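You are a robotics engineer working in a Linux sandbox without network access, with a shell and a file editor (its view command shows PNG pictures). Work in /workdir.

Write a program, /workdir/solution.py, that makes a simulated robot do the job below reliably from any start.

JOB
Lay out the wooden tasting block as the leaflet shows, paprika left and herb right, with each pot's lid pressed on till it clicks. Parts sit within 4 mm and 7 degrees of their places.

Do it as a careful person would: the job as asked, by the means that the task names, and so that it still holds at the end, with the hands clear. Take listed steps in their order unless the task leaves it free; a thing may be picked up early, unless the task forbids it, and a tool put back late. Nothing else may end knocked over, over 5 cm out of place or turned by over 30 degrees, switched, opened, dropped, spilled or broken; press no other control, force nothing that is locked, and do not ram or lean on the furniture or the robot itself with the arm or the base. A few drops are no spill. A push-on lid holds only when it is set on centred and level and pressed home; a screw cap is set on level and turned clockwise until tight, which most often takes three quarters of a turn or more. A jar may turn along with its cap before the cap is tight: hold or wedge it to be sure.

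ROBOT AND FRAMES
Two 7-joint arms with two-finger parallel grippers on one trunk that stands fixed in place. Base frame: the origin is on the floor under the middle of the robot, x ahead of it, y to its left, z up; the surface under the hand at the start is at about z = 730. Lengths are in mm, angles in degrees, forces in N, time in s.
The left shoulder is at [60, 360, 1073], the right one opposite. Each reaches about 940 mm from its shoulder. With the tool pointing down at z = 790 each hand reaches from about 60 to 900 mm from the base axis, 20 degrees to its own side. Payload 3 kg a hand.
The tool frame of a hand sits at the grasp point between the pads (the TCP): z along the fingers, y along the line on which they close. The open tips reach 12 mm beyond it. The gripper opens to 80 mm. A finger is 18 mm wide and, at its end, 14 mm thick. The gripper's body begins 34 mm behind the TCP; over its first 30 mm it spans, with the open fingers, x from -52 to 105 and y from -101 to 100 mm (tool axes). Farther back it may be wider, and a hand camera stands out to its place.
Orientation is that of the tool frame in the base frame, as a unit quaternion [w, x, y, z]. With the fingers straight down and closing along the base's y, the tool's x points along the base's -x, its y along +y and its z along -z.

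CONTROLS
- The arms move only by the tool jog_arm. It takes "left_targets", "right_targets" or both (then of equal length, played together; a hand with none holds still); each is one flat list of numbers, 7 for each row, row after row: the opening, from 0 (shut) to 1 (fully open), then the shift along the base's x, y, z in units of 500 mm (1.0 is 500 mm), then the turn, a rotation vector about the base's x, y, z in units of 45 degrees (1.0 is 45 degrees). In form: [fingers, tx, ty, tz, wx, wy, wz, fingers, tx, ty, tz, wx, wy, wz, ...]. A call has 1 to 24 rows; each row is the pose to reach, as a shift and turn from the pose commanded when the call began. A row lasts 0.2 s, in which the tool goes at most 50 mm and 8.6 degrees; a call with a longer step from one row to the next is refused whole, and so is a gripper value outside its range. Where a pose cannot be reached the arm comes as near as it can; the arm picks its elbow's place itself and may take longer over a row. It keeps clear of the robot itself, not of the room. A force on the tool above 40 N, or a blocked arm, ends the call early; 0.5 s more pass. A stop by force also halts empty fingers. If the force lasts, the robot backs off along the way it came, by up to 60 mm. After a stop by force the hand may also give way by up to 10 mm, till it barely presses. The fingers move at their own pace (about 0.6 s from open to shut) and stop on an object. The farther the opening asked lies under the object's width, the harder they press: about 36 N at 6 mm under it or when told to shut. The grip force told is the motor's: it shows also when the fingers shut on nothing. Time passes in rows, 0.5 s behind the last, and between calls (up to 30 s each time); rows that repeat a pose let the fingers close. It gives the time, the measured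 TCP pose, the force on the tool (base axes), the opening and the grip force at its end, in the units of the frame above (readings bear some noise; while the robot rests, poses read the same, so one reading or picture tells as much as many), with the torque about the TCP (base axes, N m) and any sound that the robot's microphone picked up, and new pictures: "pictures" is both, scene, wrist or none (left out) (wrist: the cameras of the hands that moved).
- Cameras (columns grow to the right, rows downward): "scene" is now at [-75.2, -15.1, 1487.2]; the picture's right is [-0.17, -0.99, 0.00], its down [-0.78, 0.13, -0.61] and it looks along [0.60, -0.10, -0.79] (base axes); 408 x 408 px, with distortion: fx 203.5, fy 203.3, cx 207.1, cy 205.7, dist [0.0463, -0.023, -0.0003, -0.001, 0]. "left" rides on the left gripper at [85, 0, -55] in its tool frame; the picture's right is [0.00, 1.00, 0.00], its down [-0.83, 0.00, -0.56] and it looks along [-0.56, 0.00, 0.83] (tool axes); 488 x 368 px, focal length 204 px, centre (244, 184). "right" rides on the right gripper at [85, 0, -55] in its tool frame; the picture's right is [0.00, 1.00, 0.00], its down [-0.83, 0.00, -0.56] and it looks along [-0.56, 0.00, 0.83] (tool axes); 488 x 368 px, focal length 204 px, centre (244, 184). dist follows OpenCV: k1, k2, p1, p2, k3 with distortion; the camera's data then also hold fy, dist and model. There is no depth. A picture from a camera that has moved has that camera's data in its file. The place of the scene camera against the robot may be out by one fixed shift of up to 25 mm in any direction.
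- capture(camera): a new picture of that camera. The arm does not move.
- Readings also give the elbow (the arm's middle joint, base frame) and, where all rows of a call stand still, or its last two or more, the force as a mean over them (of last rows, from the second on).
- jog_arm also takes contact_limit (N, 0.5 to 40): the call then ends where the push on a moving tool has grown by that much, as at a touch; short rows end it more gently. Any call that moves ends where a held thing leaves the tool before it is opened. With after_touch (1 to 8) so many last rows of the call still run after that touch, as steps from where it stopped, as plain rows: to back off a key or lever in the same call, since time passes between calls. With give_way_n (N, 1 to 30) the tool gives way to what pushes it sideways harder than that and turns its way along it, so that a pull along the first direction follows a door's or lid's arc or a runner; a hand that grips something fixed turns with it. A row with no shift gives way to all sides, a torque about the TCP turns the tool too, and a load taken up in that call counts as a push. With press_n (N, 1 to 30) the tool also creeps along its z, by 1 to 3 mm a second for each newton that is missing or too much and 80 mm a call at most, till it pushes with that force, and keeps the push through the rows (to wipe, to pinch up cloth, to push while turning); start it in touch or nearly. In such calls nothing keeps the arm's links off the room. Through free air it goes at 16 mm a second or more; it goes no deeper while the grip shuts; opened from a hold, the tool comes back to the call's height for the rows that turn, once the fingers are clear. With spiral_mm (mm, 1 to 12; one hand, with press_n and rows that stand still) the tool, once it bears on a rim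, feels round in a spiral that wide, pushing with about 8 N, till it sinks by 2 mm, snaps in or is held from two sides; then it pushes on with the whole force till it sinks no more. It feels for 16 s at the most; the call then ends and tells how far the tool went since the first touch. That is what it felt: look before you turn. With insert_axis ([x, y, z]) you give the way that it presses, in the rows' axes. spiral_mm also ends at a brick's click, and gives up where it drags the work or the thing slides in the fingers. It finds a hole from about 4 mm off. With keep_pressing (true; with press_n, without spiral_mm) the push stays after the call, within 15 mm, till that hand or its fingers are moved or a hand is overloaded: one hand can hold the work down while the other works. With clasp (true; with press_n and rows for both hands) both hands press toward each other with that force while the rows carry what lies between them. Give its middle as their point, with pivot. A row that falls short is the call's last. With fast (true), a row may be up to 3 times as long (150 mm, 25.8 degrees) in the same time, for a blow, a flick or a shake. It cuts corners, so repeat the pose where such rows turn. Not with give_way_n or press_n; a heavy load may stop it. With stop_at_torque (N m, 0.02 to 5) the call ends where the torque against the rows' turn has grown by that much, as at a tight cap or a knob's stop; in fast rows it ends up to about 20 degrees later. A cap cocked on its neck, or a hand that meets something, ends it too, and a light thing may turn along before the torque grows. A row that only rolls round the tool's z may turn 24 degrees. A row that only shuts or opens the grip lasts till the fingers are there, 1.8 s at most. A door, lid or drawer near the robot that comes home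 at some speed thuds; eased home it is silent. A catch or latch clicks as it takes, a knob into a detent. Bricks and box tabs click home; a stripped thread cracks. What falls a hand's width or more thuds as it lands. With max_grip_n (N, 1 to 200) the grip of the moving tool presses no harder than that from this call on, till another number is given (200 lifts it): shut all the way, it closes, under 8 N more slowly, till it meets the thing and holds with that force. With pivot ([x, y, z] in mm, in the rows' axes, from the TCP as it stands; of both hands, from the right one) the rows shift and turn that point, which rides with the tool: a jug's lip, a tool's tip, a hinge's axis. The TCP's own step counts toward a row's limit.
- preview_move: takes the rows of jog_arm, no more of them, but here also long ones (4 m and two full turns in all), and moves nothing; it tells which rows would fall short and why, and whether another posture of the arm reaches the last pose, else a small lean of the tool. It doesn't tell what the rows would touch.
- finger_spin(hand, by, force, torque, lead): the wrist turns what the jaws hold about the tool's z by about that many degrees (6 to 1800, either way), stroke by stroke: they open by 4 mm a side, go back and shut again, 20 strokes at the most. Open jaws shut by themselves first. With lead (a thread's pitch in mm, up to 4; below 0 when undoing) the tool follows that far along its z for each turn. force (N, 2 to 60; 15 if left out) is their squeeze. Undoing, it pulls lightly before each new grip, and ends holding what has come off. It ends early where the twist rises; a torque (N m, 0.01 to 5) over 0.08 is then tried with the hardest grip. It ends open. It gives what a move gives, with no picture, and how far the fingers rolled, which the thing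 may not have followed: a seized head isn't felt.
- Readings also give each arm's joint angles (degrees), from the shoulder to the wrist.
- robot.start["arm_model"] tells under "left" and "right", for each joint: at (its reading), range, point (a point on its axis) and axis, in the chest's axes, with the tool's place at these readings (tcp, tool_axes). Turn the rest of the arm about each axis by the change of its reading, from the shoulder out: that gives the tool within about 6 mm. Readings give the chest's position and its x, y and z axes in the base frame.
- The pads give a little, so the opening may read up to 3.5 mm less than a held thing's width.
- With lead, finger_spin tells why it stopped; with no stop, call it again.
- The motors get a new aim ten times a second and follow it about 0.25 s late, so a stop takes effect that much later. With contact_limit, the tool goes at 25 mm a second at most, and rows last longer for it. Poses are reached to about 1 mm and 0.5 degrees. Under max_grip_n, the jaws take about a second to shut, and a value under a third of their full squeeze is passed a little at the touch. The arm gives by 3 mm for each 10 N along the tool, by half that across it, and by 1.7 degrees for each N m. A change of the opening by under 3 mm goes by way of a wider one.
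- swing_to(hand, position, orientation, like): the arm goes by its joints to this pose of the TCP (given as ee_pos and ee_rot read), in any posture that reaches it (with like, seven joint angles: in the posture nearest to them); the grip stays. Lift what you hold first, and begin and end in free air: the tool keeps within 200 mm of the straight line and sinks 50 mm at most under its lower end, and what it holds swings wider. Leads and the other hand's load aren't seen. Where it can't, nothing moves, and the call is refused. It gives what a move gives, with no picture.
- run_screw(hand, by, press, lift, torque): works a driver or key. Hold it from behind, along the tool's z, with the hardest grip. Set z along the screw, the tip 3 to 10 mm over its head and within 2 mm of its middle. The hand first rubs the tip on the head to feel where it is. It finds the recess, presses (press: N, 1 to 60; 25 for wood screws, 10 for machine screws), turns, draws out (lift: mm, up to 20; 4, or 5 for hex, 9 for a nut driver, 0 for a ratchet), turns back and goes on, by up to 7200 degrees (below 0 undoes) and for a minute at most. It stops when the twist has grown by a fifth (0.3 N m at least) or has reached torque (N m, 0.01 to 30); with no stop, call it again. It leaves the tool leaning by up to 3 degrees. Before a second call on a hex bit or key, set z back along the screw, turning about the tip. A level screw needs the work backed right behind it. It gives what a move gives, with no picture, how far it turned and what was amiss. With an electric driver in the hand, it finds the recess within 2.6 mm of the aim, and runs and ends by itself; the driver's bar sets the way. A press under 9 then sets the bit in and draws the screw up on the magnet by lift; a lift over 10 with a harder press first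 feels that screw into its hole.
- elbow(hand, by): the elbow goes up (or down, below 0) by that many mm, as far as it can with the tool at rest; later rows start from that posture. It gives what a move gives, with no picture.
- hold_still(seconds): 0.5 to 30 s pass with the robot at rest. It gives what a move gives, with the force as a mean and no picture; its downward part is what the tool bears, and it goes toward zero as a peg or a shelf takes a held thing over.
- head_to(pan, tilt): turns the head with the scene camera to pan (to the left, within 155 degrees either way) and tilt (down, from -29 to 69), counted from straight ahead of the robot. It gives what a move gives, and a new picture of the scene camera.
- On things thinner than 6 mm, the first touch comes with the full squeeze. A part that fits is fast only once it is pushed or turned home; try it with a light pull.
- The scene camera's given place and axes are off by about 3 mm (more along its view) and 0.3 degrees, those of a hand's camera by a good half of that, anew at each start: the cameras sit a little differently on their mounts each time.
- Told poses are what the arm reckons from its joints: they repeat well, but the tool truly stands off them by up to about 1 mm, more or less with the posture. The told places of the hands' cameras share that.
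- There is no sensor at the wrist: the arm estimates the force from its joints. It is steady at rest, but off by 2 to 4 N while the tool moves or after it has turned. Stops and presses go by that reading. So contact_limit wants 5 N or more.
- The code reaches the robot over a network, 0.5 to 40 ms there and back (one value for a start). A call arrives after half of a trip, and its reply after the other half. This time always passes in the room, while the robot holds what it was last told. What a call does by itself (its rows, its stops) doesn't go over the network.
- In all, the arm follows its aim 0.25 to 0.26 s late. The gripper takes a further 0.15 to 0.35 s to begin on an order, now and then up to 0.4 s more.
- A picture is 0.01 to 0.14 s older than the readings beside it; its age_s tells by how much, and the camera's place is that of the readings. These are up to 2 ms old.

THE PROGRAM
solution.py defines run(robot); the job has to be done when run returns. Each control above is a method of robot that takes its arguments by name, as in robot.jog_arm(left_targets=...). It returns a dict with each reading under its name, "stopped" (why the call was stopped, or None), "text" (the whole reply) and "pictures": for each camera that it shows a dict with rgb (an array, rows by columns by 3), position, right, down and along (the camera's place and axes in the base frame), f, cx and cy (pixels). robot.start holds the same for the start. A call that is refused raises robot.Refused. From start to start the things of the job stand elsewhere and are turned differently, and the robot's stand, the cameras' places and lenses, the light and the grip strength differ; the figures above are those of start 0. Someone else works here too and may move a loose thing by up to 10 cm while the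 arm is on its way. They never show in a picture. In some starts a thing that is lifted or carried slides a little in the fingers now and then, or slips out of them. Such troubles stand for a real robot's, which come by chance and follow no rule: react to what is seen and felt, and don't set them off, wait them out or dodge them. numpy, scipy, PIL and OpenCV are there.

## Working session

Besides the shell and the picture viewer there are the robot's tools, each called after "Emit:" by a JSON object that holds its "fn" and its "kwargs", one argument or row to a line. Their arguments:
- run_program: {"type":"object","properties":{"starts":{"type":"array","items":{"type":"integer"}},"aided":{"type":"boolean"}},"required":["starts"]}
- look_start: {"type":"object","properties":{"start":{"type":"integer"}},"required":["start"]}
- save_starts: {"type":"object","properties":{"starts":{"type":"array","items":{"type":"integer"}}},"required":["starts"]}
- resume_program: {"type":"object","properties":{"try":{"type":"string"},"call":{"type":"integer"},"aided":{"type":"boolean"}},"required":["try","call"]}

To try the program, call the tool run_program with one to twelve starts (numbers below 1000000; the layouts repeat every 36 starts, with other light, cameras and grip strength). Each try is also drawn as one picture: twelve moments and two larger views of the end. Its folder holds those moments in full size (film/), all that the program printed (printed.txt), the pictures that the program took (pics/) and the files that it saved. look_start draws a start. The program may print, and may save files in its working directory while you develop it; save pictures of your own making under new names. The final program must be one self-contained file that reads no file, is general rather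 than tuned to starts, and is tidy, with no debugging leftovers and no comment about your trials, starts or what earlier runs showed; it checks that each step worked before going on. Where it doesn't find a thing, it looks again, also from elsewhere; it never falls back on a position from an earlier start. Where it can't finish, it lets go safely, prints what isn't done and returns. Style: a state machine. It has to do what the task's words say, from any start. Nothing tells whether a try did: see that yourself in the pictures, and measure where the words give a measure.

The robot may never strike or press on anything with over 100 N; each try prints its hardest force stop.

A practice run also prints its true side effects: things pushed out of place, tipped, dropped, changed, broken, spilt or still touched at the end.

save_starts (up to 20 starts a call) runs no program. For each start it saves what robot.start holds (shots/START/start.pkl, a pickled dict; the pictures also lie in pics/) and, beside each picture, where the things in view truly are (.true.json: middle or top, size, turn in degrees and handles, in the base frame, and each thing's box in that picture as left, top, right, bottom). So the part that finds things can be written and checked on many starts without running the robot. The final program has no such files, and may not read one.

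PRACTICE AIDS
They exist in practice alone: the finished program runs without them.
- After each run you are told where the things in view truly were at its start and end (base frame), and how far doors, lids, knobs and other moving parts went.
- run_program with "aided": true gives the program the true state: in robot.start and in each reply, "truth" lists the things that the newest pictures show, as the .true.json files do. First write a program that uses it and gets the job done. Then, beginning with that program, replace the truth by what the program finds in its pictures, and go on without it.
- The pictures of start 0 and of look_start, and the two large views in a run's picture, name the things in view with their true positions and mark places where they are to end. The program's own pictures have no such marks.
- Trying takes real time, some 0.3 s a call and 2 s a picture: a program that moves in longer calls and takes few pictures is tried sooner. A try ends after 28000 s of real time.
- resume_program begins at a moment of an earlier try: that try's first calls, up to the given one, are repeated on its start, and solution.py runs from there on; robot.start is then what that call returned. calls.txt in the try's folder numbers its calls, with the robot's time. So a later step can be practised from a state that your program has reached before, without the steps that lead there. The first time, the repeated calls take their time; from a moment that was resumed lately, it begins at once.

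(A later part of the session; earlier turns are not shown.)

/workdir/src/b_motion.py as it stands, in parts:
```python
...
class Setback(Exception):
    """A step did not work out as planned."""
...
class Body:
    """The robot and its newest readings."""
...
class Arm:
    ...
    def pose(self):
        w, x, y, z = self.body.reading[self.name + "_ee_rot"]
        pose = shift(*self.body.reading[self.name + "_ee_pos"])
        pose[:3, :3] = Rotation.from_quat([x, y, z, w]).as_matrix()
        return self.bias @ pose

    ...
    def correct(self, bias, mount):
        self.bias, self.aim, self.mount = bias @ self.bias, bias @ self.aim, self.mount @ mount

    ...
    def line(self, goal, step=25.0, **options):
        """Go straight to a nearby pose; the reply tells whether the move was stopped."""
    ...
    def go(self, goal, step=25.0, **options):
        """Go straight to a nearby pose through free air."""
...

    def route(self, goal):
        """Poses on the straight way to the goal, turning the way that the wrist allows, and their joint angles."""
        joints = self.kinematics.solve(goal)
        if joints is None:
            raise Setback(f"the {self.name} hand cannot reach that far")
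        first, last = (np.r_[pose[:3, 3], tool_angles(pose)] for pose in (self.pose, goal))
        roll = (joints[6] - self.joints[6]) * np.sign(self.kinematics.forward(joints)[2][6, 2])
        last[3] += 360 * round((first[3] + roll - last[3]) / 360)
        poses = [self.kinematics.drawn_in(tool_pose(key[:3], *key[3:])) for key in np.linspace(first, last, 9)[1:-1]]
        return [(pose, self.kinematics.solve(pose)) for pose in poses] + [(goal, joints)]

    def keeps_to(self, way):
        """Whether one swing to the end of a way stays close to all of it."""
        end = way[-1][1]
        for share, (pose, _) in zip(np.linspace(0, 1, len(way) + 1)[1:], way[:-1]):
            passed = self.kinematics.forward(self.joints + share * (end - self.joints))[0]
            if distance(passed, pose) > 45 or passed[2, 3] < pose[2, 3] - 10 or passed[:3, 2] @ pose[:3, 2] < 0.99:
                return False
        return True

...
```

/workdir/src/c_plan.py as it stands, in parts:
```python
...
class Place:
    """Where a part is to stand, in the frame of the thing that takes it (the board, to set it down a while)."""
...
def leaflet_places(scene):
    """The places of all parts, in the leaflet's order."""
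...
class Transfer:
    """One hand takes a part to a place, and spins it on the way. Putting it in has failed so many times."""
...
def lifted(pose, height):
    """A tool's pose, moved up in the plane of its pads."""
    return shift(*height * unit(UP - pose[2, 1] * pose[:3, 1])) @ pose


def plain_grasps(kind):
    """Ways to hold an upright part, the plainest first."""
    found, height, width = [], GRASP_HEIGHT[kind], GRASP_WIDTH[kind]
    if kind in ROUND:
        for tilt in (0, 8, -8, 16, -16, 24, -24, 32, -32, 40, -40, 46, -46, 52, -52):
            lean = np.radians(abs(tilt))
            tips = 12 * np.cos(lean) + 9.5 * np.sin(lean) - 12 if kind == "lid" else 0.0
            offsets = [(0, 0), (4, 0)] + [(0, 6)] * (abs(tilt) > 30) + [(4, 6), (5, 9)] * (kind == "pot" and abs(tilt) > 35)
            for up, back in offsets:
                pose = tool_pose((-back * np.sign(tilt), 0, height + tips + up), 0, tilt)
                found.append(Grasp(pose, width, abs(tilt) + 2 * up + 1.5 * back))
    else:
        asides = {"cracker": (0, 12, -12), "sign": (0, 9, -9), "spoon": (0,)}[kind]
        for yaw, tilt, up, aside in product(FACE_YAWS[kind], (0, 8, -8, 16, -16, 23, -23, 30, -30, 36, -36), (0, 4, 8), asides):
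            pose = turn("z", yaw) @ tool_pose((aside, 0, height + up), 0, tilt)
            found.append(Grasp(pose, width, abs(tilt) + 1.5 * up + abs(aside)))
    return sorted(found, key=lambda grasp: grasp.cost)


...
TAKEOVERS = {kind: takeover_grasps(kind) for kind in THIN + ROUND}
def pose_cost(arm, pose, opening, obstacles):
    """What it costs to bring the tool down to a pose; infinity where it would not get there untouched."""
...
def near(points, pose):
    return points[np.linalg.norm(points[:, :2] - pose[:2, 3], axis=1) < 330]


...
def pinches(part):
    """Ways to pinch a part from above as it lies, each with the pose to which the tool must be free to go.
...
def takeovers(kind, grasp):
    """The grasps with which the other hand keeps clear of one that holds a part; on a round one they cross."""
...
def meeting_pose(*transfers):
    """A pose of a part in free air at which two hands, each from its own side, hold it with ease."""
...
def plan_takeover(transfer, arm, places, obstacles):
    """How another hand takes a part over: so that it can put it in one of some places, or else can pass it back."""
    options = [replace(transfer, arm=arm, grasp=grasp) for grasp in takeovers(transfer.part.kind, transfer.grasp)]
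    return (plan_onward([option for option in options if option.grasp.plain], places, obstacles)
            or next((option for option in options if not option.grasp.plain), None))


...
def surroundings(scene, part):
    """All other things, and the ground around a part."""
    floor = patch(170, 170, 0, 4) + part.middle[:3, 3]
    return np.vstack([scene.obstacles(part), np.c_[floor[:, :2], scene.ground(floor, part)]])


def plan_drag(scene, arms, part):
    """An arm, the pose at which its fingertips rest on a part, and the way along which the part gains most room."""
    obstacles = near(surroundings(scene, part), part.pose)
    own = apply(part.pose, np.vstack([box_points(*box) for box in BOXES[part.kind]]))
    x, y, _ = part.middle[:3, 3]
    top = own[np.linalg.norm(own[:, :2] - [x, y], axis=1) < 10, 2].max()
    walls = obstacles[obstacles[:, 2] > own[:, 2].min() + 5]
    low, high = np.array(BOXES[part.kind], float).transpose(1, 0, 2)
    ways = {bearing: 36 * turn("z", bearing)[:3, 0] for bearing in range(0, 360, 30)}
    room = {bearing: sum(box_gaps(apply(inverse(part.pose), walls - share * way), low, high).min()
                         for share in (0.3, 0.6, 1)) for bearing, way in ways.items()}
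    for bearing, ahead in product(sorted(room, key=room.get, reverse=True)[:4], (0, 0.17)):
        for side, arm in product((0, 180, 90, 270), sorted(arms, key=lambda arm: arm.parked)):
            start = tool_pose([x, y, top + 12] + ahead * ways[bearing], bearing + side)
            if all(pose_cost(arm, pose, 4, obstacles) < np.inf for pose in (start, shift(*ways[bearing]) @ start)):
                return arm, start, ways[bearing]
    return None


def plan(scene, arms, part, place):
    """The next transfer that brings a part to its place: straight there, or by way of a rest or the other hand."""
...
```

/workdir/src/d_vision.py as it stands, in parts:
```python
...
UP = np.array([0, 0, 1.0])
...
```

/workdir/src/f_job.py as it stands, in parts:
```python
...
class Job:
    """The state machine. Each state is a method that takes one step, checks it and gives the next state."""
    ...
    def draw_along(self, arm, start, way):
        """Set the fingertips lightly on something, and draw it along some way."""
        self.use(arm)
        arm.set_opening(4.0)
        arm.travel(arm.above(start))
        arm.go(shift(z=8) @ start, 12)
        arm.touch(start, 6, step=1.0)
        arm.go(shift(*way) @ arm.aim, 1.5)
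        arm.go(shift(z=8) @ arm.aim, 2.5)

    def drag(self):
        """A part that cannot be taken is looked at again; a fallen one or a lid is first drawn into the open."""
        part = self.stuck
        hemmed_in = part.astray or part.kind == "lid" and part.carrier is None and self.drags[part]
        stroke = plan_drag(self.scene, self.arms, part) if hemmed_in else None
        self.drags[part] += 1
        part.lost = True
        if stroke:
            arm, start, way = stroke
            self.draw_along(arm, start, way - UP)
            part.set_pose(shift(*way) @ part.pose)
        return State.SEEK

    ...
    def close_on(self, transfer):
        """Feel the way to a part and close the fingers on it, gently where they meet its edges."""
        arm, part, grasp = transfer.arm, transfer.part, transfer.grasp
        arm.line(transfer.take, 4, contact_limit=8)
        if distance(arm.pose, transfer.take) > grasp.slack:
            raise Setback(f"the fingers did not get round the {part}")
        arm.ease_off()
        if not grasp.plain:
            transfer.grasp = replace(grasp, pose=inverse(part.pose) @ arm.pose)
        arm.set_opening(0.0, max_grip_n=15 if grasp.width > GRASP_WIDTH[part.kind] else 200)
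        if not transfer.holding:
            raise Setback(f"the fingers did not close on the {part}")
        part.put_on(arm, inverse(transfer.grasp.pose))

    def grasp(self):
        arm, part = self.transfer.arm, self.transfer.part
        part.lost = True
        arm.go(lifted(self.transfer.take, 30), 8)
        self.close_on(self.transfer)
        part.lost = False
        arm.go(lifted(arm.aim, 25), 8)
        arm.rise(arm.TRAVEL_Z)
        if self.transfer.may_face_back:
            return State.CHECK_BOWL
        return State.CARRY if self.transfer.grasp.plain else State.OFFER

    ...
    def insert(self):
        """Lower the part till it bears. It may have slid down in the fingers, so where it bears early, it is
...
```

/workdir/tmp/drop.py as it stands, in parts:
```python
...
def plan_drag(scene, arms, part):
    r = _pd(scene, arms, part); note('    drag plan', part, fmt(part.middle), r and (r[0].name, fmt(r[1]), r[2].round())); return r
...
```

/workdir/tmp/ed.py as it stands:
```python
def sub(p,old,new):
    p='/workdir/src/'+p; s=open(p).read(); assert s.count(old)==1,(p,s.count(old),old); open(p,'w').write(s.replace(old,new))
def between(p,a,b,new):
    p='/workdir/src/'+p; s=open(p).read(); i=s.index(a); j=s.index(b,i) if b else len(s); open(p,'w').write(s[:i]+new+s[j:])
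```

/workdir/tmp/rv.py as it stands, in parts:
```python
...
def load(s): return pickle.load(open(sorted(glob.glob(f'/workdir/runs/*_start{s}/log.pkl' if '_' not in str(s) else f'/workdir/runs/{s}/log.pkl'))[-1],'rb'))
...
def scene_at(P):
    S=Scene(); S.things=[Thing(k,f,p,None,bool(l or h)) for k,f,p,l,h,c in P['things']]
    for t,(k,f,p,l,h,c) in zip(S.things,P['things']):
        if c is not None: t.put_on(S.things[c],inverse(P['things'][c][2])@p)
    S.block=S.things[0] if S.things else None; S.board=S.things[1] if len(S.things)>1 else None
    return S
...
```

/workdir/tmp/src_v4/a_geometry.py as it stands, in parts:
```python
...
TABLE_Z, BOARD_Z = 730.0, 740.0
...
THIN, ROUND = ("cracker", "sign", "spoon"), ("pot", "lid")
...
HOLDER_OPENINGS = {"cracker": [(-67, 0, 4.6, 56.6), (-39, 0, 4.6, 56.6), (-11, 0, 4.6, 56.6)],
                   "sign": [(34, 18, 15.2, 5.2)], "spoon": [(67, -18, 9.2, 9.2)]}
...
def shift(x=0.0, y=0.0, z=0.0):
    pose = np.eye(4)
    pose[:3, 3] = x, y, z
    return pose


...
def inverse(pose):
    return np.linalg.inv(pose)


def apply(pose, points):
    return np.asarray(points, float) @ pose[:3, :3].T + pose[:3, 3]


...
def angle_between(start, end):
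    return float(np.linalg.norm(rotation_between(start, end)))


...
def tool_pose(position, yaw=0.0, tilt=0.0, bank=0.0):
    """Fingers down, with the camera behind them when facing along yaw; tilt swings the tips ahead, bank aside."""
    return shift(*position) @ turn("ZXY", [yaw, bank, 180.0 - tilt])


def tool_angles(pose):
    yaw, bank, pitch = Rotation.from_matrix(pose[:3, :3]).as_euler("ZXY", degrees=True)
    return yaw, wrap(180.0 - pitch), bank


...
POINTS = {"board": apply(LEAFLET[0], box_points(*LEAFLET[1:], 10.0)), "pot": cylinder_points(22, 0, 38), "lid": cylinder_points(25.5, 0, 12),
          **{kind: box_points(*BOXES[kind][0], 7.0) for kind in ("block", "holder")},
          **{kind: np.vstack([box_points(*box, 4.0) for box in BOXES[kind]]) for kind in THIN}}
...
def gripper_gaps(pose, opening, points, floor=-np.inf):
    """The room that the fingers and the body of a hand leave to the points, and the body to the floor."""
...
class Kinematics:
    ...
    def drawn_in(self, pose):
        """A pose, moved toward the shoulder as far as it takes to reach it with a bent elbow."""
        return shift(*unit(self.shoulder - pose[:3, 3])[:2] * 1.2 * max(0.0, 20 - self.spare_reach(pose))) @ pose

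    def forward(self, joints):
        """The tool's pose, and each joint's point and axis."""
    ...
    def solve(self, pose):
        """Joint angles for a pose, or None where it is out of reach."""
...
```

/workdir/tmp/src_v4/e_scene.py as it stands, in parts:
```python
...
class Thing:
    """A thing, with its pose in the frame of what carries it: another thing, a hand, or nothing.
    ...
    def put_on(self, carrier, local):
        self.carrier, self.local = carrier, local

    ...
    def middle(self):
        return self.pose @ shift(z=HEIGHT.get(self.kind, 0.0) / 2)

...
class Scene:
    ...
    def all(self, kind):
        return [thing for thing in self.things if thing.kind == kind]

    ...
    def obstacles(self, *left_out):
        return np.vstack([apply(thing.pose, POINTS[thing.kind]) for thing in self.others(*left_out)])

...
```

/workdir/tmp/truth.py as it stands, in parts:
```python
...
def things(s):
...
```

View /workdir/tmp/v.png

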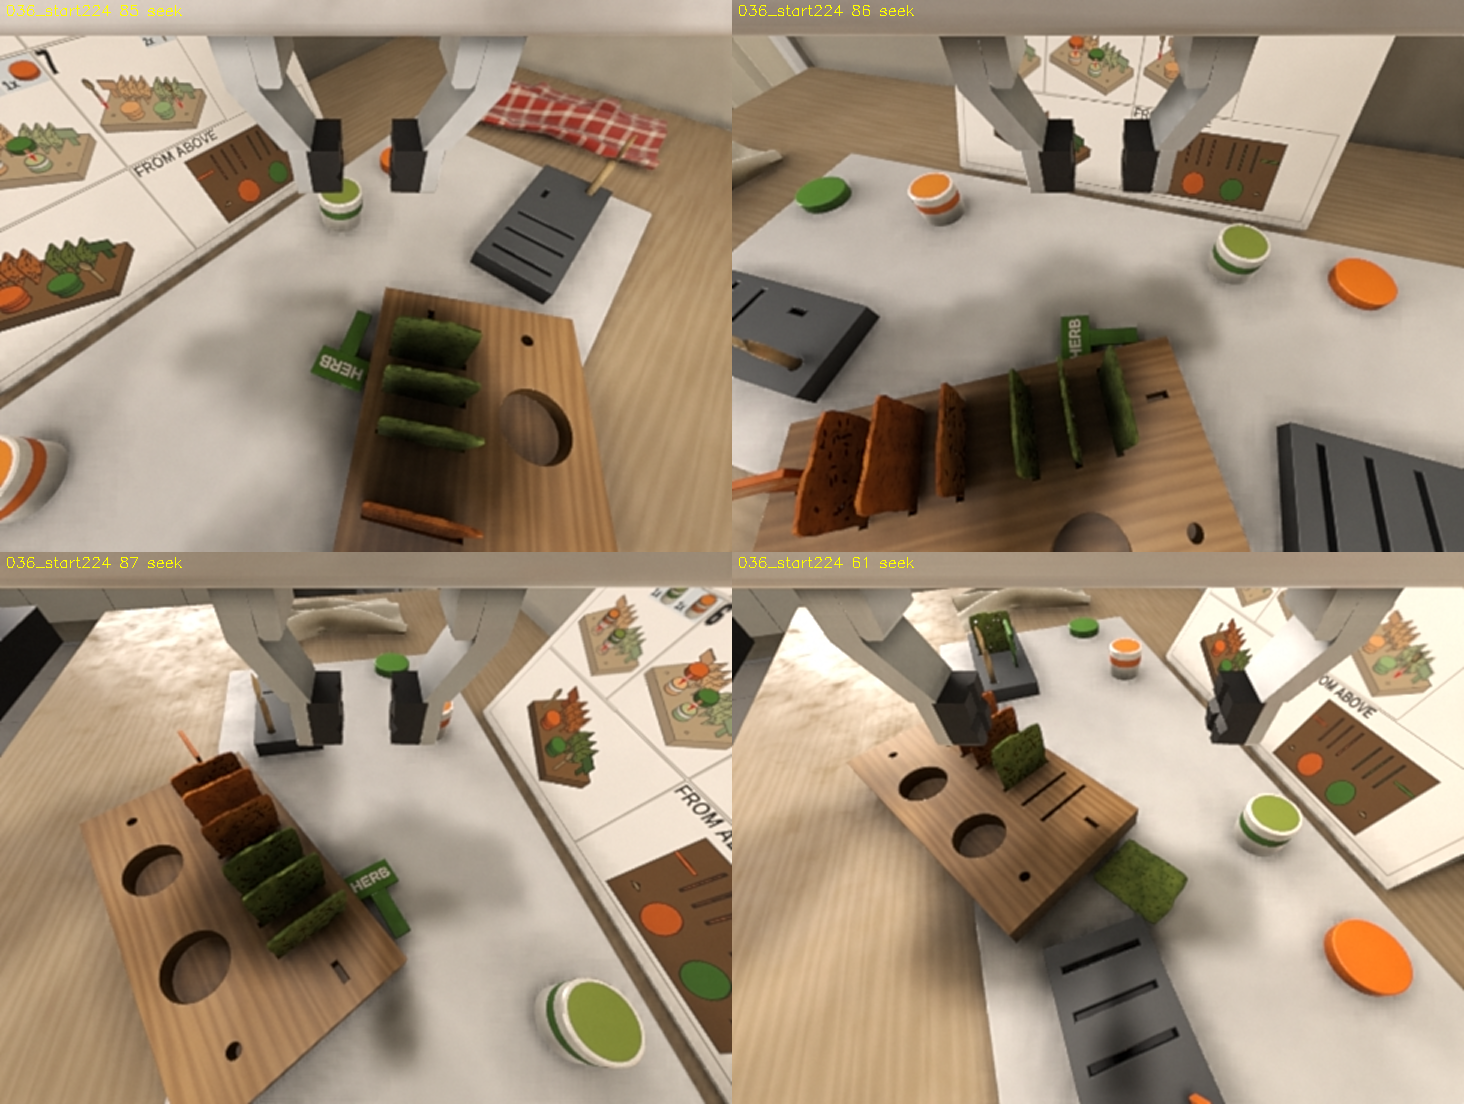

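```bash
cd /workdir; cat src/a_geometry.py
```

```text
"""Lay out the cracker tasting block as its leaflet shows.

Lengths are in mm and angles in degrees. A pose is a 4 x 4 matrix. A part's frame has its origin in the
middle of its foot; the frame of the block or of a holder has it in the middle of the top face, with x to
the right and y to the back as the leaflet draws them.
"""
from collections import Counter
from copy import copy
from dataclasses import dataclass, field, replace
from enum import Enum, auto
from itertools import product

import cv2
import numpy as np
from scipy.ndimage import gaussian_filter1d, maximum_filter, maximum_filter1d
from scipy.spatial.transform import Rotation

HANDS = ("left", "right")
FLAVOURS = ("paprika", "herb")

# ---------------------------------------------------------------------------------------------- the set

TABLE_Z, BOARD_Z = 730.0, 740.0
BOARD_SIZE = (720.0, 320.0)
BLOCK_SIZE = (260.0, 150.0, 24.0)
HOLDER_SIZE = (170.0, 75.0, 20.0)
THIN, ROUND = ("cracker", "sign", "spoon"), ("pot", "lid")

# Openings in the block's herb half (the paprika half mirrors it) and in a holder: x, y, width, length.
BLOCK_OPENINGS = {"cracker": [(22, 35, 4.6, 56.6), (48, 35, 4.6, 56.6), (74, 35, 4.6, 56.6)],
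                  "sign": [(108, 35, 15.2, 5.2)], "pot": [(45, -38, 45.7, 45.7)], "spoon": [(104, -38, 9.2, 9.2)]}
HOLDER_OPENINGS = {"cracker": [(-67, 0, 4.6, 56.6), (-39, 0, 4.6, 56.6), (-11, 0, 4.6, 56.6)],
                   "sign": [(34, 18, 15.2, 5.2)], "spoon": [(67, -18, 9.2, 9.2)]}
# How deep a part goes into the block or a holder, and a lid on to its pot.
DEPTH = {"block": 18.0, "holder": 16.0, "pot": 7.0}

# The leaflet's steps after the first, which is the block itself.
STEPS = [("cracker", "paprika"), ("cracker", "herb"), ("sign", "paprika"), ("sign", "herb"), ("pot", "paprika"),
         ("pot", "herb"), ("lid", "paprika"), ("lid", "herb"), ("spoon", "paprika"), ("spoon", "herb")]


# ---------------------------------------------------------------------------------------------- poses

def turn(axis, angle):
    pose = np.eye(4)
    pose[:3, :3] = Rotation.from_euler(axis, angle, degrees=True).as_matrix()
    return pose


def shift(x=0.0, y=0.0, z=0.0):
    pose = np.eye(4)
    pose[:3, 3] = x, y, z
    return pose


def planar(x, y, z, yaw):
    return shift(x, y, z) @ turn("z", yaw)


def inverse(pose):
    return np.linalg.inv(pose)


def apply(pose, points):
    return np.asarray(points, float) @ pose[:3, :3].T + pose[:3, 3]


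def unit(vectors):
    return vectors / np.maximum(np.linalg.norm(vectors, axis=-1, keepdims=True), 1e-9)


def wrap(angle):
    return (angle + 180.0) % 360.0 - 180.0


def yaw_of(pose):
    return np.degrees(np.arctan2(pose[1, 0], pose[0, 0]))


def rotation_between(start, end):
    return Rotation.from_matrix(end[:3, :3] @ start[:3, :3].T).as_rotvec(degrees=True)


def angle_between(start, end):
    return float(np.linalg.norm(rotation_between(start, end)))


def lean_of(pose):
    return np.degrees(np.arccos(np.clip(pose[2, 2], -1, 1)))


def distance(a, b):
    return float(np.linalg.norm(a[:3, 3] - b[:3, 3]))


def tool_pose(position, yaw=0.0, tilt=0.0, bank=0.0):
    """Fingers down, with the camera behind them when facing along yaw; tilt swings the tips ahead, bank aside."""
    return shift(*position) @ turn("ZXY", [yaw, bank, 180.0 - tilt])


def tool_angles(pose):
    yaw, bank, pitch = Rotation.from_matrix(pose[:3, :3]).as_euler("ZXY", degrees=True)
    return yaw, wrap(180.0 - pitch), bank


def box_points(low, high, spacing=5.0):
    """Points on the faces of a box."""
    axes = [np.linspace(a, b, int(np.ceil((b - a) / spacing)) + 1) for a, b in zip(low, high)]
    grid = np.stack(np.meshgrid(*axes, indexing="ij"), -1).reshape(-1, 3)
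    return grid[(np.isclose(grid, low) | np.isclose(grid, high)).any(1)]


def cylinder_points(radius, low, high, spacing=4.0):
    angles = np.linspace(0, 2 * np.pi, max(8, int(2 * np.pi * radius / spacing)), endpoint=False)
    ring = np.c_[np.cos(angles), np.sin(angles), np.zeros_like(angles)] * radius
    return np.vstack([ring + [0, 0, z] for z in np.linspace(low, high, int((high - low) / spacing) + 2)])


def slab_box(size):
    return (-size[0] / 2, -size[1] / 2, -size[2]), (size[0] / 2, size[1] / 2, 0)


# Each kind of thing as boxes (low and high corner), and as the points that a hand must keep clear of.
HEIGHT = {"cracker": 67.0, "sign": 64.0, "spoon": 82.0, "pot": 38.0, "lid": 11.5}
RADIUS = {"pot": 21.8, "lid": 25.3}
BOXES = {"board": [], "block": [slab_box(BLOCK_SIZE)], "holder": [slab_box(HOLDER_SIZE)],
         "cracker": [((-1.6, -27, 0), (1.6, 27, 67))],
         "sign": [((-7, -2, 0), (7, 2, 40)), ((-21, -2, 40), (21, 2, 64))],
         "spoon": [((-4, -4, 0), (4, 4, 58)), ((-10.5, -4, 60), (10.5, 3, 76)), ((-4, -4, 76), (4, 0, 82))],
         "pot": [((-20, -20, 0), (20, 20, 38))], "lid": [((-24, -24, 0), (24, 24, 12))]}
SHAPES = {"cracker": [((-1.4, -23, 0.5), (1.4, 23, 5)), ((-1.4, -26.5, 5), (1.4, 26.5, 62)), ((-1.4, -23, 62), (1.4, 23, 66.5))],
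          "sign": BOXES["sign"],
          "spoon": [((-3.2, -3.2, 0), (3.2, 3.2, 58)), ((-9, -2.5, 58), (9, 2.5, 77)), ((-5, -2, 77), (5, 2, 82))]}
# The leaflet leans behind the board: its pose in the board's frame, and its box.
LEAFLET = shift(0, 174, -10) @ turn("x", 63.3), (-215, 0, 0), (215, 300, 0)
POINTS = {"board": apply(LEAFLET[0], box_points(*LEAFLET[1:], 10.0)), "pot": cylinder_points(22, 0, 38), "lid": cylinder_points(25.5, 0, 12),
          **{kind: box_points(*BOXES[kind][0], 7.0) for kind in ("block", "holder")},
          **{kind: np.vstack([box_points(*box, 4.0) for box in BOXES[kind]]) for kind in THIN}}


def overturned(kind):
    """A part's pose when it is turned end for end, in the frame that it had before."""
    return shift(z=HEIGHT[kind]) @ turn("x" if kind == "cracker" else "y", 180)


# ---------------------------------------------------------------------------------------------- the arms

def gripper_boxes(opening):
    """The hand as boxes in the tool frame: low corners, high corners, and how many of them are fingers."""
    half = opening / 2
    fingers = [((-9.5, half, -8), (9.5, half + 14.5, 12)), ((-10, half + 6, -12), (10, half + 17.5, -8)),
               ((-11, half + 8, -17), (11, half + 21, -12)), ((-13, half + 9, -34), (13, half + 27, -17))]
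    fingers += [((a[0], -b[1], a[2]), (b[0], -a[1], b[2])) for a, b in fingers]
    body = [((-19, -102, -52), (19, 102, -34)), ((-31, -105, -125), (31, 105, -50)),
            ((72, -19, -86), (108, 19, -46)), ((25, -9, -102), (80, 9, -64)), ((-54, -19, -88), (-28, 19, -42)),
            ((-75, -75, -270), (75, 75, -115))]
    low, high = np.array(fingers + body, float).transpose(1, 0, 2)
    return low, high, len(fingers)


def gripper_points(opening):
    low, high, count = gripper_boxes(opening)
    return np.vstack([box_points(*box, 6.0 if i < count else 15.0) for i, box in enumerate(zip(low, high))])


def box_gaps(points, low, high):
    """The distance from each box to the nearest point."""
    if not len(points):
        return np.full(len(low), np.inf)
    outside = np.maximum(low[:, None] - points, points - high[:, None])
    return (np.linalg.norm(np.maximum(outside, 0), axis=2) + np.minimum(outside.max(2), 0)).min(1)


def gripper_gaps(pose, opening, points, floor=-np.inf):
    """The room that the fingers and the body of a hand leave to the points, and the body to the floor."""
    low, high, count = gripper_boxes(opening)
    local = apply(inverse(pose), points)
    gaps = box_gaps(local[(np.abs(local[:, :2]) < 140).all(1) & (local[:, 2] < 45)], low, high)
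    up = pose[2, :3]
    lowest = pose[2, 3] + np.minimum(low * up, high * up).sum(1)
    return gaps[:count].min(), min(gaps[count:].min(), lowest[count:].min() - floor)


class Kinematics:
    """One arm's joints. Postures keep the elbow swung inward, away from the walls and shelves."""

    SWIVEL = 22.0

    def __init__(self, model, chest):
        self.rest = np.array(model["at"], float)
        self.limits = np.array(model["range"], float)
        self.points = apply(chest, model["point"])
        self.axes = unit(np.array(model["axis"], float) @ chest[:3, :3].T)
        self.tool = shift(*apply(chest, model["tcp"]))
        self.tool[:3, :3] = chest[:3, :3] @ Rotation.from_matrix(np.array(model["tool_axes"]).T).as_matrix()
        self.shoulder = self.points[0]
        self.inward = -np.sign(self.shoulder[1])
        self.solved = {}
        wrist = self.points[4] - self.tool[:3, 3]
        self.wrist_back = -wrist @ self.tool[:3, 2]
        self.wrist_aside = np.sqrt(wrist @ wrist - self.wrist_back ** 2)
        self.span = np.linalg.norm(self.points[3] - self.shoulder) + np.linalg.norm(self.points[4] - self.points[3])

    def spare_reach(self, pose):
        """How far the arm is from being fully stretched at this pose."""
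        direction = pose[:3, 2]
        home = self.shoulder - pose[:3, 3] + self.wrist_back * direction
        return self.span - np.linalg.norm(home - self.wrist_aside * unit(home - (home @ direction) * direction))

    def drawn_in(self, pose):
        """A pose, moved toward the shoulder as far as it takes to reach it with a bent elbow."""
        return shift(*unit(self.shoulder - pose[:3, 3])[:2] * 1.2 * max(0.0, 20 - self.spare_reach(pose))) @ pose

    def forward(self, joints):
        """The tool's pose, and each joint's point and axis."""
        turns = Rotation.from_rotvec(self.axes * (joints - self.rest)[:, None], degrees=True).as_matrix()
        chain, link = np.eye(4), np.eye(4)
        points, axes = np.empty((7, 3)), np.empty((7, 3))
        for i, (point, rotation) in enumerate(zip(self.points, turns)):
            points[i], axes[i] = chain[:3, :3] @ point + chain[:3, 3], chain[:3, :3] @ self.axes[i]
            link[:3, :3], link[:3, 3] = rotation, point - rotation @ point
            chain = chain @ link
        return chain @ self.tool, points, axes

    def elbow_axes(self, wrist):
        along = unit(wrist - self.shoulder)
        side = unit(np.cross([0, 0, 1.0], along))
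        return side * self.inward, np.cross(along, side)

    def swivel(self, joints):
        _, points, _ = self.forward(joints)
        side, up = self.elbow_axes(points[4])
        return np.degrees(np.arctan2((points[3] - self.shoulder) @ side, (points[3] - self.shoulder) @ up))

    def solve(self, pose):
        """Joint angles for a pose, or None where it is out of reach."""
        key = tuple(np.round(np.r_[pose[:3, 3], 100 * pose[:3, 2]]))
        if key not in self.solved:
            self.solved[key] = self.aim(pose[:3, 3], pose[:3, 2])
        if self.solved[key] is None:
            return None
        joints = self.solved[key].copy()
        reached, _, axes = self.forward(joints)
        middle = self.limits[6].mean()
        joints[6] = middle + wrap(joints[6] + rotation_between(reached, pose) @ axes[6] - middle)
        return joints

    def aim(self, position, direction):
        """The first six joints bring the fingers to a position and direction; the last only rolls them."""
        ahead = position - self.shoulder
        bearing = np.degrees(np.arctan2(ahead[1] * self.inward, ahead[0]))
        joints = np.array([bearing + 35, 40, -40, 100, 25, 55, 0], float)
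        swivel = np.radians(self.SWIVEL)
        for _ in range(40):
            pose, points, axes = self.forward(joints)
            side, up = self.elbow_axes(points[4])
            normal = side * np.cos(swivel) - up * np.sin(swivel)
            error = np.r_[(position - pose[:3, 3]) / 300, direction - pose[:3, 2],
                          (self.shoulder - points[3]) @ normal / 300]
            if np.abs(error).max() < 5e-4:
                return joints if joints[3] > 30 else None
            share = (points[3] - self.shoulder) @ (points[4] - self.shoulder) / np.sum((points[4] - self.shoulder) ** 2)
            moves = np.cross(axes, points[3] - points) * (np.arange(7) < 3)[:, None]
            moves -= share * np.cross(axes, points[4] - points) * (np.arange(7) < 4)[:, None]
            jacobian = np.c_[np.cross(axes, pose[:3, 3] - points) / 300, np.cross(axes, pose[:3, 2]),
                             moves @ normal / 300][:6].T
            step = np.degrees(np.linalg.solve(jacobian.T @ jacobian + 1e-5 * np.eye(6), jacobian.T @ error))
            joints[:6] += step * min(1.0, 20.0 / np.abs(step).max())
        return None

    def slack(self, joints):
        return np.minimum(joints - self.limits[:, 0], self.limits[:, 1] - joints).min()

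    def wrist_gap(self, pose, points):
        """The room that the wrist's housing, a drum round the sixth axis, leaves to the points."""
        _, centres, axes = self.forward(self.solve(pose))
        offsets = points - centres[4]
        return np.linalg.norm(offsets - np.outer((offsets @ axes[5]).clip(-90, 10), axes[5]), axis=1).min() - 54

    def strain(self, pose):
        """What a pose costs: nothing when it is easy, more near a limit, infinity when out of reach."""
        joints = self.solve(pose) if self.spare_reach(pose) > 3 else None
        if joints is None:
            return np.inf
        slack = self.slack(joints)
        if slack < 10 or joints[3] < 39:
            return np.inf
        return max(0.0, 25 - slack) * 0.6 + max(0.0, 58 - joints[3]) * 0.8
```

```bash
cd /workdir/tmp; cat p6.py; cat mk.sh mkdrop.sh; cat ed.py; cat dragfix.py
```

```text
import sys; sys.path.insert(0,'/workdir/tmp')
from rv import *
import pickle
st=pickle.load(open('/workdir/shots/0/start.pkl','rb'))
arms=list(Body(NS(start=st)).arms.values())
S=scene_at(load('034_start216')[124])
t=[t for t in S.things if t.kind=='spoon' and not t.lost][0]
t0=time.time(); r=plan_drag(S,arms,t); print(t.middle[:3,3],r[0].name,r[1][:3,3],np.array(tool_angles(r[1])),r[2],time.time()-t0)
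cd /workdir && python3 tmp/build.py src/a_geometry.py src/b_motion.py src/d_vision.py src/e_scene.py src/c_plan.py src/f_job.py $1 && python3 -c "import solution" && wc -l solution.py; rm -rf /workdir/__pycache__
# usage: mkdrop.sh "EVERY, KINDS"
cd /workdir; cat tmp/dev.py > tmp/drop.py; grep -v '^EVERY' tmp/dropfix.py >> tmp/drop.py; echo "EVERY, KINDS = $1" >> tmp/drop.py; sh tmp/mk.sh tmp/drop.py
def sub(p,old,new):
    p='/workdir/src/'+p; s=open(p).read(); assert s.count(old)==1,(p,s.count(old),old); open(p,'w').write(s.replace(old,new))
def between(p,a,b,new):
    p='/workdir/src/'+p; s=open(p).read(); i=s.index(a); j=s.index(b,i) if b else len(s); open(p,'w').write(s[:i]+new+s[j:])
_plan = plan
def plan(scene, arms, part, place):
    j = CUR['job']
    if part.tumbled and part.carrier is None and j.drags[part] < (1 if part.astray else 2 * (part.kind == 'lid')): return Transfer(np.inf)
    if any(p.astray and not p.lost and place.takes(p) for p in scene.things) and not part.astray: return Transfer(np.inf)
    return _plan(scene, arms, part, place)
_sp = Job.spare_parts
Job.spare_parts = lambda self, place: sorted(_sp(self, place), key=lambda p: not p.astray)
```

```bash
cd /workdir/tmp; sed -n 1,40p rv.py; cat > p7.py <<'E'
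import sys; sys.path.insert(0,'/workdir/tmp')
from rv import *
import pickle
np.set_printoptions(suppress=True,linewidth=160)
st=pickle.load(open('/workdir/shots/0/start.pkl','rb'))
body=Body(NS(start=st)); arms=list(body.arms.values())
C=pickle.load(open('/workdir/runs/036_start219/calls.pkl','rb'))
S=scene_at(load('036_start219')[144])
sp=[t for t in S.things if t.kind=='spoon' and t.carrier is None][0]
places=leaflet_places(S); pl=[p for p in places if p.kind=='spoon'][0]
R=body.arms['right']; Lh=body.arms['left']
for g in TAKEOVERS['spoon']:
    if g.cost!=100: continue
    t=Transfer(0,R,sp,pl,g)
    tk=plan_takeover(t,Lh,[pl],S.obstacles(sp))
    m=meeting_pose(t,tk); goal=m@g.pose
    print('goal',goal[:3,3].round(),np.round(tool_angles(goal)),R.kinematics.solve(goal).round())
    for c in (712,720):
        body.reading={**body.reading,**C[c][2]}
        print(' from',np.round(tool_angles(R.pose)),R.joints)
        for p,j in R.route(goal): print('   ',p[:3,3].round(),np.round(tool_angles(p)),None if j is None else j.round())
print(R.kinematics.limits)
E
python3 p7.py
```

```text
import sys,glob,pickle,time; sys.path[:0]=['/workdir/src','/workdir/tmp']
from f_job import *
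from types import SimpleNamespace as NS
from PIL import Image
from functools import lru_cache
np.set_printoptions(precision=2,suppress=True,linewidth=170)
@lru_cache(4)
def load(s): return pickle.load(open(sorted(glob.glob(f'/workdir/runs/*_start{s}/log.pkl' if '_' not in str(s) else f'/workdir/runs/{s}/log.pkl'))[-1],'rb'))
def handpose(P):
    T=shift(*P['ee']); T[:3,:3]=P['R']; return T
def scene_at(P):
    S=Scene(); S.things=[Thing(k,f,p,None,bool(l or h)) for k,f,p,l,h,c in P['things']]
    for t,(k,f,p,l,h,c) in zip(S.things,P['things']):
        if c is not None: t.put_on(S.things[c],inverse(P['things'][c][2])@p)
    S.block=S.things[0] if S.things else None; S.board=S.things[1] if len(S.things)>1 else None
    return S
def mkview(P,mount=None):
    T=handpose(P); held=[Thing(k,f,p) for k,f,p,l,h,c in P['things'] if h]
    return View(P,NS(bias=P.get('bias',np.eye(4)),mount=P['mount'] if mount is None else mount,name=P['hand']),hand_solids(T,P['opening'])+[s for t in held for s in t.solids])
if 'hand_solids' not in globals():
    def hand_solids(T,op):
        lo,hi,n=gripper_boxes(op); return [(T,a-1,b+1) for a,b in zip(lo[:n+1],hi[:n+1])]
def draw(v,looks,pose,solids,sc=2,reach=1.5,im=None):
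    im=cv2.resize(v.rgb.astype(np.uint8),None,fx=sc,fy=sc,interpolation=cv2.INTER_CUBIC) if im is None else np.ascontiguousarray(im[::-1,::-1])
    S=Sighting(looks,pose,[v],solids,reach); m,c=S.peaks()
    for p,o in zip(S.pixels,c&(np.abs(m)<0.8)): cv2.circle(im,tuple(int(round(x)) for x in (p+0.5)*sc-0.5),1,(0,255,255) if o else (255,0,255),-1)
    return np.ascontiguousarray(im[::-1,::-1])
def save(ims,nc):
    while len(ims)%nc: ims.append(ims[0]*0)
    Image.fromarray(np.vstack([np.hstack(ims[i:i+nc]) for i in range(0,len(ims),nc)])).save('/workdir/tmp/v.png')
if __name__=='__main__':
    sc=float(sys.argv[1]); nc=int(sys.argv[2]); ims=[]
    for a in sys.argv[3:]:
        s,i,*kinds=a.split(':'); P=load(s)[int(i)]; v=mkview(P); S=scene_at(P); im=None
        for t in S.things:
            if t.kind in kinds and not t.lost: im=draw(v,t.looks,t.pose,S.solids(t),sc,im=im)
        if im is None: im=np.ascontiguousarray(cv2.resize(P['rgb'],None,fx=sc,fy=sc,interpolation=cv2.INTER_CUBIC)[::-1,::-1])
        cv2.putText(im,f"{s} {i} {P['tag']}",(5,15),0,0.5,(255,255,0),1); ims.append(im)
    save(ims,nc)
goal [520.   8. 970.] [-90. -90. -42.] [ 68.  30. -49. 132. 121.  97.  76.]
 from [19. 29. 39.] [106.5  24.2 -71.9 131.9 106.1  39.7 -53.9]
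    [522.   5. 965.] [50. 14. 29.] [ 86.  25. -60. 118.  63.  64. -55.]
    [521.   6. 966.] [82. -1. 19.] [ 76.  30. -48. 102.  33.  77. -66.]
    [521.   6. 966.] [113. -16.   9.] [ 85.  29. -49. 105.   9.  68. -81.]
    [521.   6. 967.] [145. -30.  -1.] [104.  25. -62. 123. -13.  39. -89.]
    [521.   7. 968.] [176. -45. -11.] [105.  23. -72. 132. -76.   4. -53.]
    [520.   7. 969.] [-153.  -60.  -21.] [110.  23. -69. 131. 163.  24.  61.]
    [520.   8. 969.] [-121.  -75.  -31.] [ 98.  24. -68. 140. 139.  66.  70.]
    [520.   8. 970.] [-90. -90. -42.] [ 68.  30. -49. 132. 121.  97.  76.]
 from [0. 0. 0.] [ 68.9  22.  -60.9 103.7  21.2  66.4   0.9]
    [ 638. -175. 1051.] [-11. -11.  -5.] [ 60.  27. -52.  94.  20.  82.  16.]
    [ 621. -149. 1040.] [-22. -22. -10.] [ 50.  32. -42.  84.  24.  97.  30.]
    [ 604. -123. 1028.] [-34. -34. -15.] [ 44.  37. -37.  78.  33. 108.  44.]
    [ 587.  -97. 1016.] [-45. -45. -21.] [ 41.  39. -36.  80.  46. 112.  57.]
    [ 571.  -70. 1005.] [-56. -56. -26.] [ 43.  37. -38.  89.  60. 111.  67.]
    [554. -44. 993.] [-67. -67. -31.] [ 48.  34. -41. 103.  77. 107.  73.]
    [537. -18. 982.] [-79. -79. -36.] [ 57.  32. -46. 118.  96. 102.  75.]
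    [520.   8. 970.] [-90. -90. -42.] [ 68.  30. -49. 132. 121.  97.  76.]
goal [520.   8. 970.] [90. 90. 42.] [  68.   30.  -49.  132.  121.   97. -104.]
 from [19. 29. 39.] [106.5  24.2 -71.9 131.9 106.1  39.7 -53.9]
    [522.   5. 965.] [28. 37. 39.] [105.  23. -71. 133. 112.  42. -65.]
    [521.   6. 966.] [37. 44. 40.] [104.  23. -72. 134. 116.  47. -75.]
    [521.   6. 966.] [46. 52. 40.] [101.  23. -71. 135. 120.  54. -84.]
    [521.   6. 967.] [55. 60. 40.] [ 97.  24. -69. 136. 122.  62. -90.]
    [521.   7. 968.] [63. 67. 41.] [ 91.  24. -65. 136. 122.  71. -96.]
    [520.   7. 969.] [72. 75. 41.] [  83.   26.  -60.  135.  122.   80. -100.]
    [520.   8. 969.] [81. 82. 41.] [  76.   27.  -55.  134.  122.   89. -102.]
    [520.   8. 970.] [90. 90. 42.] [  68.   30.  -49.  132.  121.   97. -104.]
 from [0. 0. 0.] [ 68.9  22.  -60.9 103.7  21.2  66.4   0.9]
    [ 638. -175. 1051.] [-34.  12.   5.] [ 91.  21. -77. 117.  21.  48.  39.]
    [ 621. -149. 1040.] [-67.  23.  11.] [ 96.  22. -75. 119.  -3.  45.  95.]
    [ 604. -123. 1028.] [-101.   34.   16.] [  79.   27.  -53.  104.  -15.   71. -220.]
    [ 587.  -97. 1016.] [-135.   45.   21.] [  57.   43.  -32.   72.   -8.  109. -192.]
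    [ 538.  -89. 1005.] [-169.   56.   26.] [  45.   52.  -28.   57.   14.  135. -159.]
    [554. -44. 993.] [158.  68.  31.] [  33.   58.  -26.   54.   54.  138. -116.]
    [537. -18. 982.] [124.  79.  36.] [  44.   40.  -35.   98.   81.  116. -105.]
    [520.   8. 970.] [90. 90. 42.] [  68.   30.  -49.  132.  121.   97. -104.]
[[-164.  164.]
 [ -99.   99.]
 [-164.  164.]
 [   6.  174.]
 [-164.  164.]
 [ -33.  179.]
 [-209.  119.]]
```

```bash
cd /workdir/tmp; cp -r ../src src_v5; cat > e1.py <<'E'
from ed import *
between('b_motion.py','    def route(self, goal):','    def keeps_to','''    def route(self, goal):
        """Poses on the straight way to the goal and their joint angles, turning the way that is shortest for the arm."""
        joints = self.kinematics.solve(goal)
        if joints is None:
            raise Setback(f"the {self.name} hand cannot reach that far")
        first, last = (np.r_[pose[:3, 3], tool_angles(pose)] for pose in (self.pose, goal))
        ways = []
        for extra in (0, 360, -360):
            keys = np.linspace(first, last + [0, 0, 0, extra, 0, 0], 9)[1:-1]
            poses = [self.kinematics.drawn_in(tool_pose(key[:3], *key[3:])) for key in keys]
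            ways.append([(pose, self.kinematics.solve(pose)) for pose in poses] + [(goal, joints)])
        return min(ways, key=self.effort)

    def effort(self, way):
        return np.abs(np.diff([self.joints] + [joints for _, joints in way if joints is not None], axis=0)).sum()

''')
sub('f_job.py','''        arm.line(transfer.take, 4, contact_limit=8)
''','''        arm.line(transfer.take, 4 if grasp.plain else 2, contact_limit=8)
''')
sub('f_job.py','''    def grasp(self):
        arm, part = self.transfer.arm, self.transfer.part
        part.lost = True
        arm.go(lifted(self.transfer.take, 30), 8)
''','''    def grasp(self):
        """A part that was missed in its seat may lean there, so the fingers then come slanting from either side."""
        arm, part = self.transfer.arm, self.transfer.part
        aside = (0, 7, -7)[len(part.misses) % 3] if part.kind in THIN and not part.astray else 0
        part.lost = True
        arm.go(lifted(self.transfer.take, 30) @ shift(y=aside), 8)
''')
E
python3 e1.py; python3 p7.py | tail -27 | head -20; cat > p8.py <<'E'
import sys; sys.path.insert(0,'/workdir/tmp')
from rv import *
import pickle
st=pickle.load(open('/workdir/shots/0/start.pkl','rb'))
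body=Body(NS(start=st)); arms=list(body.arms.values())
# compare the new route with the old rule on logged swings
def old(self, goal):
    joints = self.kinematics.solve(goal)
    first, last = (np.r_[pose[:3, 3], tool_angles(pose)] for pose in (self.pose, goal))
    roll = (joints[6] - self.joints[6]) * np.sign(self.kinematics.forward(joints)[2][6, 2])
    last[3] += 360 * round((first[3] + roll - last[3]) / 360)
    poses = [self.kinematics.drawn_in(tool_pose(key[:3], *key[3:])) for key in np.linspace(first, last, 9)[1:-1]]
    return [(pose, self.kinematics.solve(pose)) for pose in poses] + [(goal, joints)]
n=d=0; tt=0
for run in ('036_start217','036_start219','036_start221','036_start224','035_start222'):
    C=pickle.load(open(f'/workdir/runs/{run}/calls.pkl','rb'))
    for i,(nm,k,r) in enumerate(C):
        if nm=='hold_still' and C[i-1][0]=='swing_to':
            h=C[i-1][1]['hand']; j=i-1
            while C[j][0]=='swing_to' and C[j][1]['hand']==h: j-=1
            if j<0: continue
            while h+'_ee_pos' not in C[j][2]: j-=1
            A=body.arms[h]; body.reading={**body.reading,**r}; goal=A.pose
            body.reading={**body.reading,**C[j][2]}
            if A.kinematics.solve(goal) is None: continue
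            a=old(A,goal); t0=time.time(); b=A.route(goal); tt+=time.time()-t0; n+=1
            if angle_between(a[3][0],b[3][0])>1:
                d+=1; print(run,i,h,np.round(tool_angles(A.pose)),np.round(tool_angles(goal)),'effort',A.effort(a).round(),A.effort(b).round(),'None',sum(x is None for _,x in a),sum(x is None for _,x in b))
print(n,d,tt/n)
E
python3 p8.py
```

```text
    [520.   8. 970.] [-90. -90. -42.] [ 68.  30. -49. 132. 121.  97.  76.]
goal [520.   8. 970.] [90. 90. 42.] [  68.   30.  -49.  132.  121.   97. -104.]
 from [19. 29. 39.] [106.5  24.2 -71.9 131.9 106.1  39.7 -53.9]
    [522.   5. 965.] [28. 37. 39.] [105.  23. -71. 133. 112.  42. -65.]
    [521.   6. 966.] [37. 44. 40.] [104.  23. -72. 134. 116.  47. -75.]
    [521.   6. 966.] [46. 52. 40.] [101.  23. -71. 135. 120.  54. -84.]
    [521.   6. 967.] [55. 60. 40.] [ 97.  24. -69. 136. 122.  62. -90.]
    [521.   7. 968.] [63. 67. 41.] [ 91.  24. -65. 136. 122.  71. -96.]
    [520.   7. 969.] [72. 75. 41.] [  83.   26.  -60.  135.  122.   80. -100.]
    [520.   8. 969.] [81. 82. 41.] [  76.   27.  -55.  134.  122.   89. -102.]
    [520.   8. 970.] [90. 90. 42.] [  68.   30.  -49.  132.  121.   97. -104.]
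 from [0. 0. 0.] [ 68.9  22.  -60.9 103.7  21.2  66.4   0.9]
    [ 638. -175. 1051.] [11. 12.  5.] [ 89.  21. -77. 117.  34.  51. -16.]
    [ 621. -149. 1040.] [23. 23. 11.] [100.  21. -84. 125.  53.  41. -38.]
    [ 604. -123. 1028.] [34. 34. 16.] [104.  21. -86. 129.  76.  41. -63.]
    [ 587.  -97. 1016.] [45. 45. 21.] [103.  21. -85. 131.  94.  48. -82.]
    [ 571.  -70. 1005.] [56. 56. 26.] [ 97.  22. -80. 133. 105.  61. -95.]
    [554. -44. 993.] [68. 68. 31.] [  87.   23.  -70.  134.  112.   74. -102.]
    [537. -18. 982.] [79. 79. 36.] [  76.   26.  -59.  133.  117.   87. -104.]
    [520.   8. 970.] [90. 90. 42.] [  68.   30.  -49.  132.  121.   97. -104.]
036_start221 178 left [-0. -0.  0.] [ 87. -91.  50.] effort 1334.0 561.0 None 0 0
036_start221 343 left [143. -59.  41.] [-88.  89. -12.] effort 1182.0 779.0 None 0 0
036_start224 781 right [-0.  0.  0.] [ 90.  93. -17.] effort 1204.0 558.0 None 0 0
749 3 0.008608632157737009
```

```bash
cd /workdir/tmp; cat > p6.py <<'E'
import sys; sys.path.insert(0,'/workdir/tmp')
from rv import *
import pickle
st=pickle.load(open('/workdir/shots/0/start.pkl','rb'))
arms=list(Body(NS(start=st)).arms.values())
S=scene_at(load('036_start224')[88])
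t=[t for t in S.things if t.kind=='sign' and t.carrier is None][0]; t.lost=False
print(t.middle[:3,3], apply(inverse(S.block.pose),t.middle[:3,3]))
ob=near(surroundings(S,t),t.pose)
x,y,_=t.middle[:3,3]
for a in arms:
  for tilt in (0,15,30,-15,-30):
    ok=[]
    for yaw in range(0,360,15):
        p=tool_pose([x,y,744+12+2*(tilt!=0)],yaw,tilt)
        g=gripper_gaps(p,4,ob,BOARD_Z)
        if pose_cost(a,p,4,ob)<np.inf: ok.append(yaw)
    print(a.name,tilt,ok)
t0=time.time(); r=plan_drag(S,arms,t); print(r and (r[0].name,r[1][:3,3],np.array(tool_angles(r[1])),r[2]),time.time()-t0)
pl=[p for p in leaflet_places(S) if p.kind=='sign'][1]
own=apply(t.pose,POINTS['sign'])
for g,free in pinches(t):
    if gripper_gaps(free,g.width,ob)[0]>0.5:
        c=[pose_cost(a,free,g.open_to_take,ob) for a in arms]
        if min(c)<np.inf:
            path = (lifted(t.pose @ g.pose, height) for height in (0, 12, 24, 36))
            print(g.width,g.cost,np.round(tool_angles(free)),c,[round(min(gripper_gaps(pose, g.open_to_take, own)),1) for pose in path],next(takeovers('sign',g),None) is not None)
E
python3 p6.py | head -40
```

```text
[ 693.69 -184.42  742.11] [ 81.9   93.78 -21.91]
left 0 []
left 15 []
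left 30 []
left -15 []
left -30 []
right 0 []
right 15 []
right 30 []
right -15 [15, 30]
right -30 [30]
None 0.3371236324310303
64.0 17.4 [ 20. -14.   0.] [inf, np.float64(14.357028412293342)] [np.float64(8.0), np.float64(8.0), np.float64(14.3), np.float64(25.1)] False
64.0 25.4 [ 20. -14.   0.] [inf, np.float64(14.357028412293342)] [np.float64(7.0), np.float64(7.0), np.float64(13.8), np.float64(24.8)] False
64.0 25.799999999999997 [ 20. -28.   0.] [inf, np.float64(10.092234053003137)] [np.float64(8.0), np.float64(8.0), np.float64(13.1), np.float64(23.7)] False
64.0 33.8 [ 20. -28.   0.] [inf, np.float64(10.092234053003137)] [np.float64(7.0), np.float64(7.0), np.float64(12.5), np.float64(23.4)] False
64.0 25.799999999999997 [-160.   28.    0.] [inf, np.float64(19.02301848601449)] [np.float64(8.0), np.float64(8.0), np.float64(13.1), np.float64(23.7)] False
64.0 33.8 [-160.   28.    0.] [inf, np.float64(19.02301848601449)] [np.float64(7.0), np.float64(7.0), np.float64(12.5), np.float64(23.4)] False
```

```bash
cd /workdir/tmp; cat > e2.py <<'E'
from ed import *
sub('c_plan.py','''def plain_grasps(kind):''','''def tips_below(tilt):
    """How far the fingertips of a tilted hand reach below its grasp point."""
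    return 12 * np.cos(np.radians(tilt)) + 9.5 * abs(np.sin(np.radians(tilt)))


def plain_grasps(kind):''')
sub('c_plan.py','''            lean = np.radians(abs(tilt))
            tips = 12 * np.cos(lean) + 9.5 * np.sin(lean) - 12 if kind == "lid" else 0.0
''','''            tips = tips_below(tilt) - tips_below(0) if kind == "lid" else 0.0
''')
between('c_plan.py','    for bearing, ahead in product(sorted(room','    return None\n\n\ndef plan(','''    for tilt, bearing, ahead in product((0, -15, 15, -30, 30), sorted(room, key=room.get, reverse=True)[:4], (0, 0.17)):
        for side, arm in product((0, 180, 90, 270), sorted(arms, key=lambda arm: arm.parked)):
            start = tool_pose([x, y, top + tips_below(tilt)] + ahead * ways[bearing], bearing + side, tilt)
            if all(pose_cost(arm, pose, 4, obstacles) < np.inf for pose in (start, shift(*ways[bearing]) @ start)):
                return arm, start, ways[bearing]
''')
sub('f_job.py','''        arm.go(shift(*way) @ arm.aim, 1.5)
''','''        arm.line(shift(*way - UP) @ arm.aim, 1.5)
''')
sub('f_job.py','self.draw_along(arm, start, way - UP)','self.draw_along(arm, start, way)')
E
python3 e2.py; python3 p6.py | sed -n 12p
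cat > res1.py <<'E'
def restore(job, run, pic):
    L = pickle.load(open('/workdir/runs/%s/log.pkl' % run, 'rb')); P = L[pic]
    S = job.scene; S.things = [Thing(k, f, p, None, bool(l or h)) for k, f, p, l, h, c in P['things']]
    for t, (k, f, p, l, h, c) in zip(S.things, P['things']):
        if c is not None: t.put_on(S.things[c], inverse(P['things'][c][2]) @ p)
        t.clicked = t.kind == 'lid' and c is not None
    S.block, S.board = S.things[:2]
    for arm in job.arms:
        Q = [Q for Q in L[:pic + 12] if Q.get('hand') == arm.name][-1]
        arm.correct(Q['bias'], Q['mount']); arm.asked_opening = arm.opening
    job.places = leaflet_places(S)
    job.seats = [Place(k, None, h, shift(x, y, -16)) for h in S.all('holder') for k, o in HOLDER_OPENINGS.items() for x, y, *_ in o]
def _wake(self):
    restore(self, RUN, PIC); return getattr(State, FIRST)
Job.wake = _wake
E
cat dev.py res1.py > res.py; echo "RUN, PIC, FIRST = '036_start217', 155, 'SIGHT'" >> res.py; cd ..; sh tmp/mk.sh tmp/res.py
```

```text
('right', array([ 693.69, -184.42,  758.34]), array([ 30., -15.,   0.]), array([31.18, 18.  ,  0.  ])) 0.30220913887023926
2157 solution.py
```

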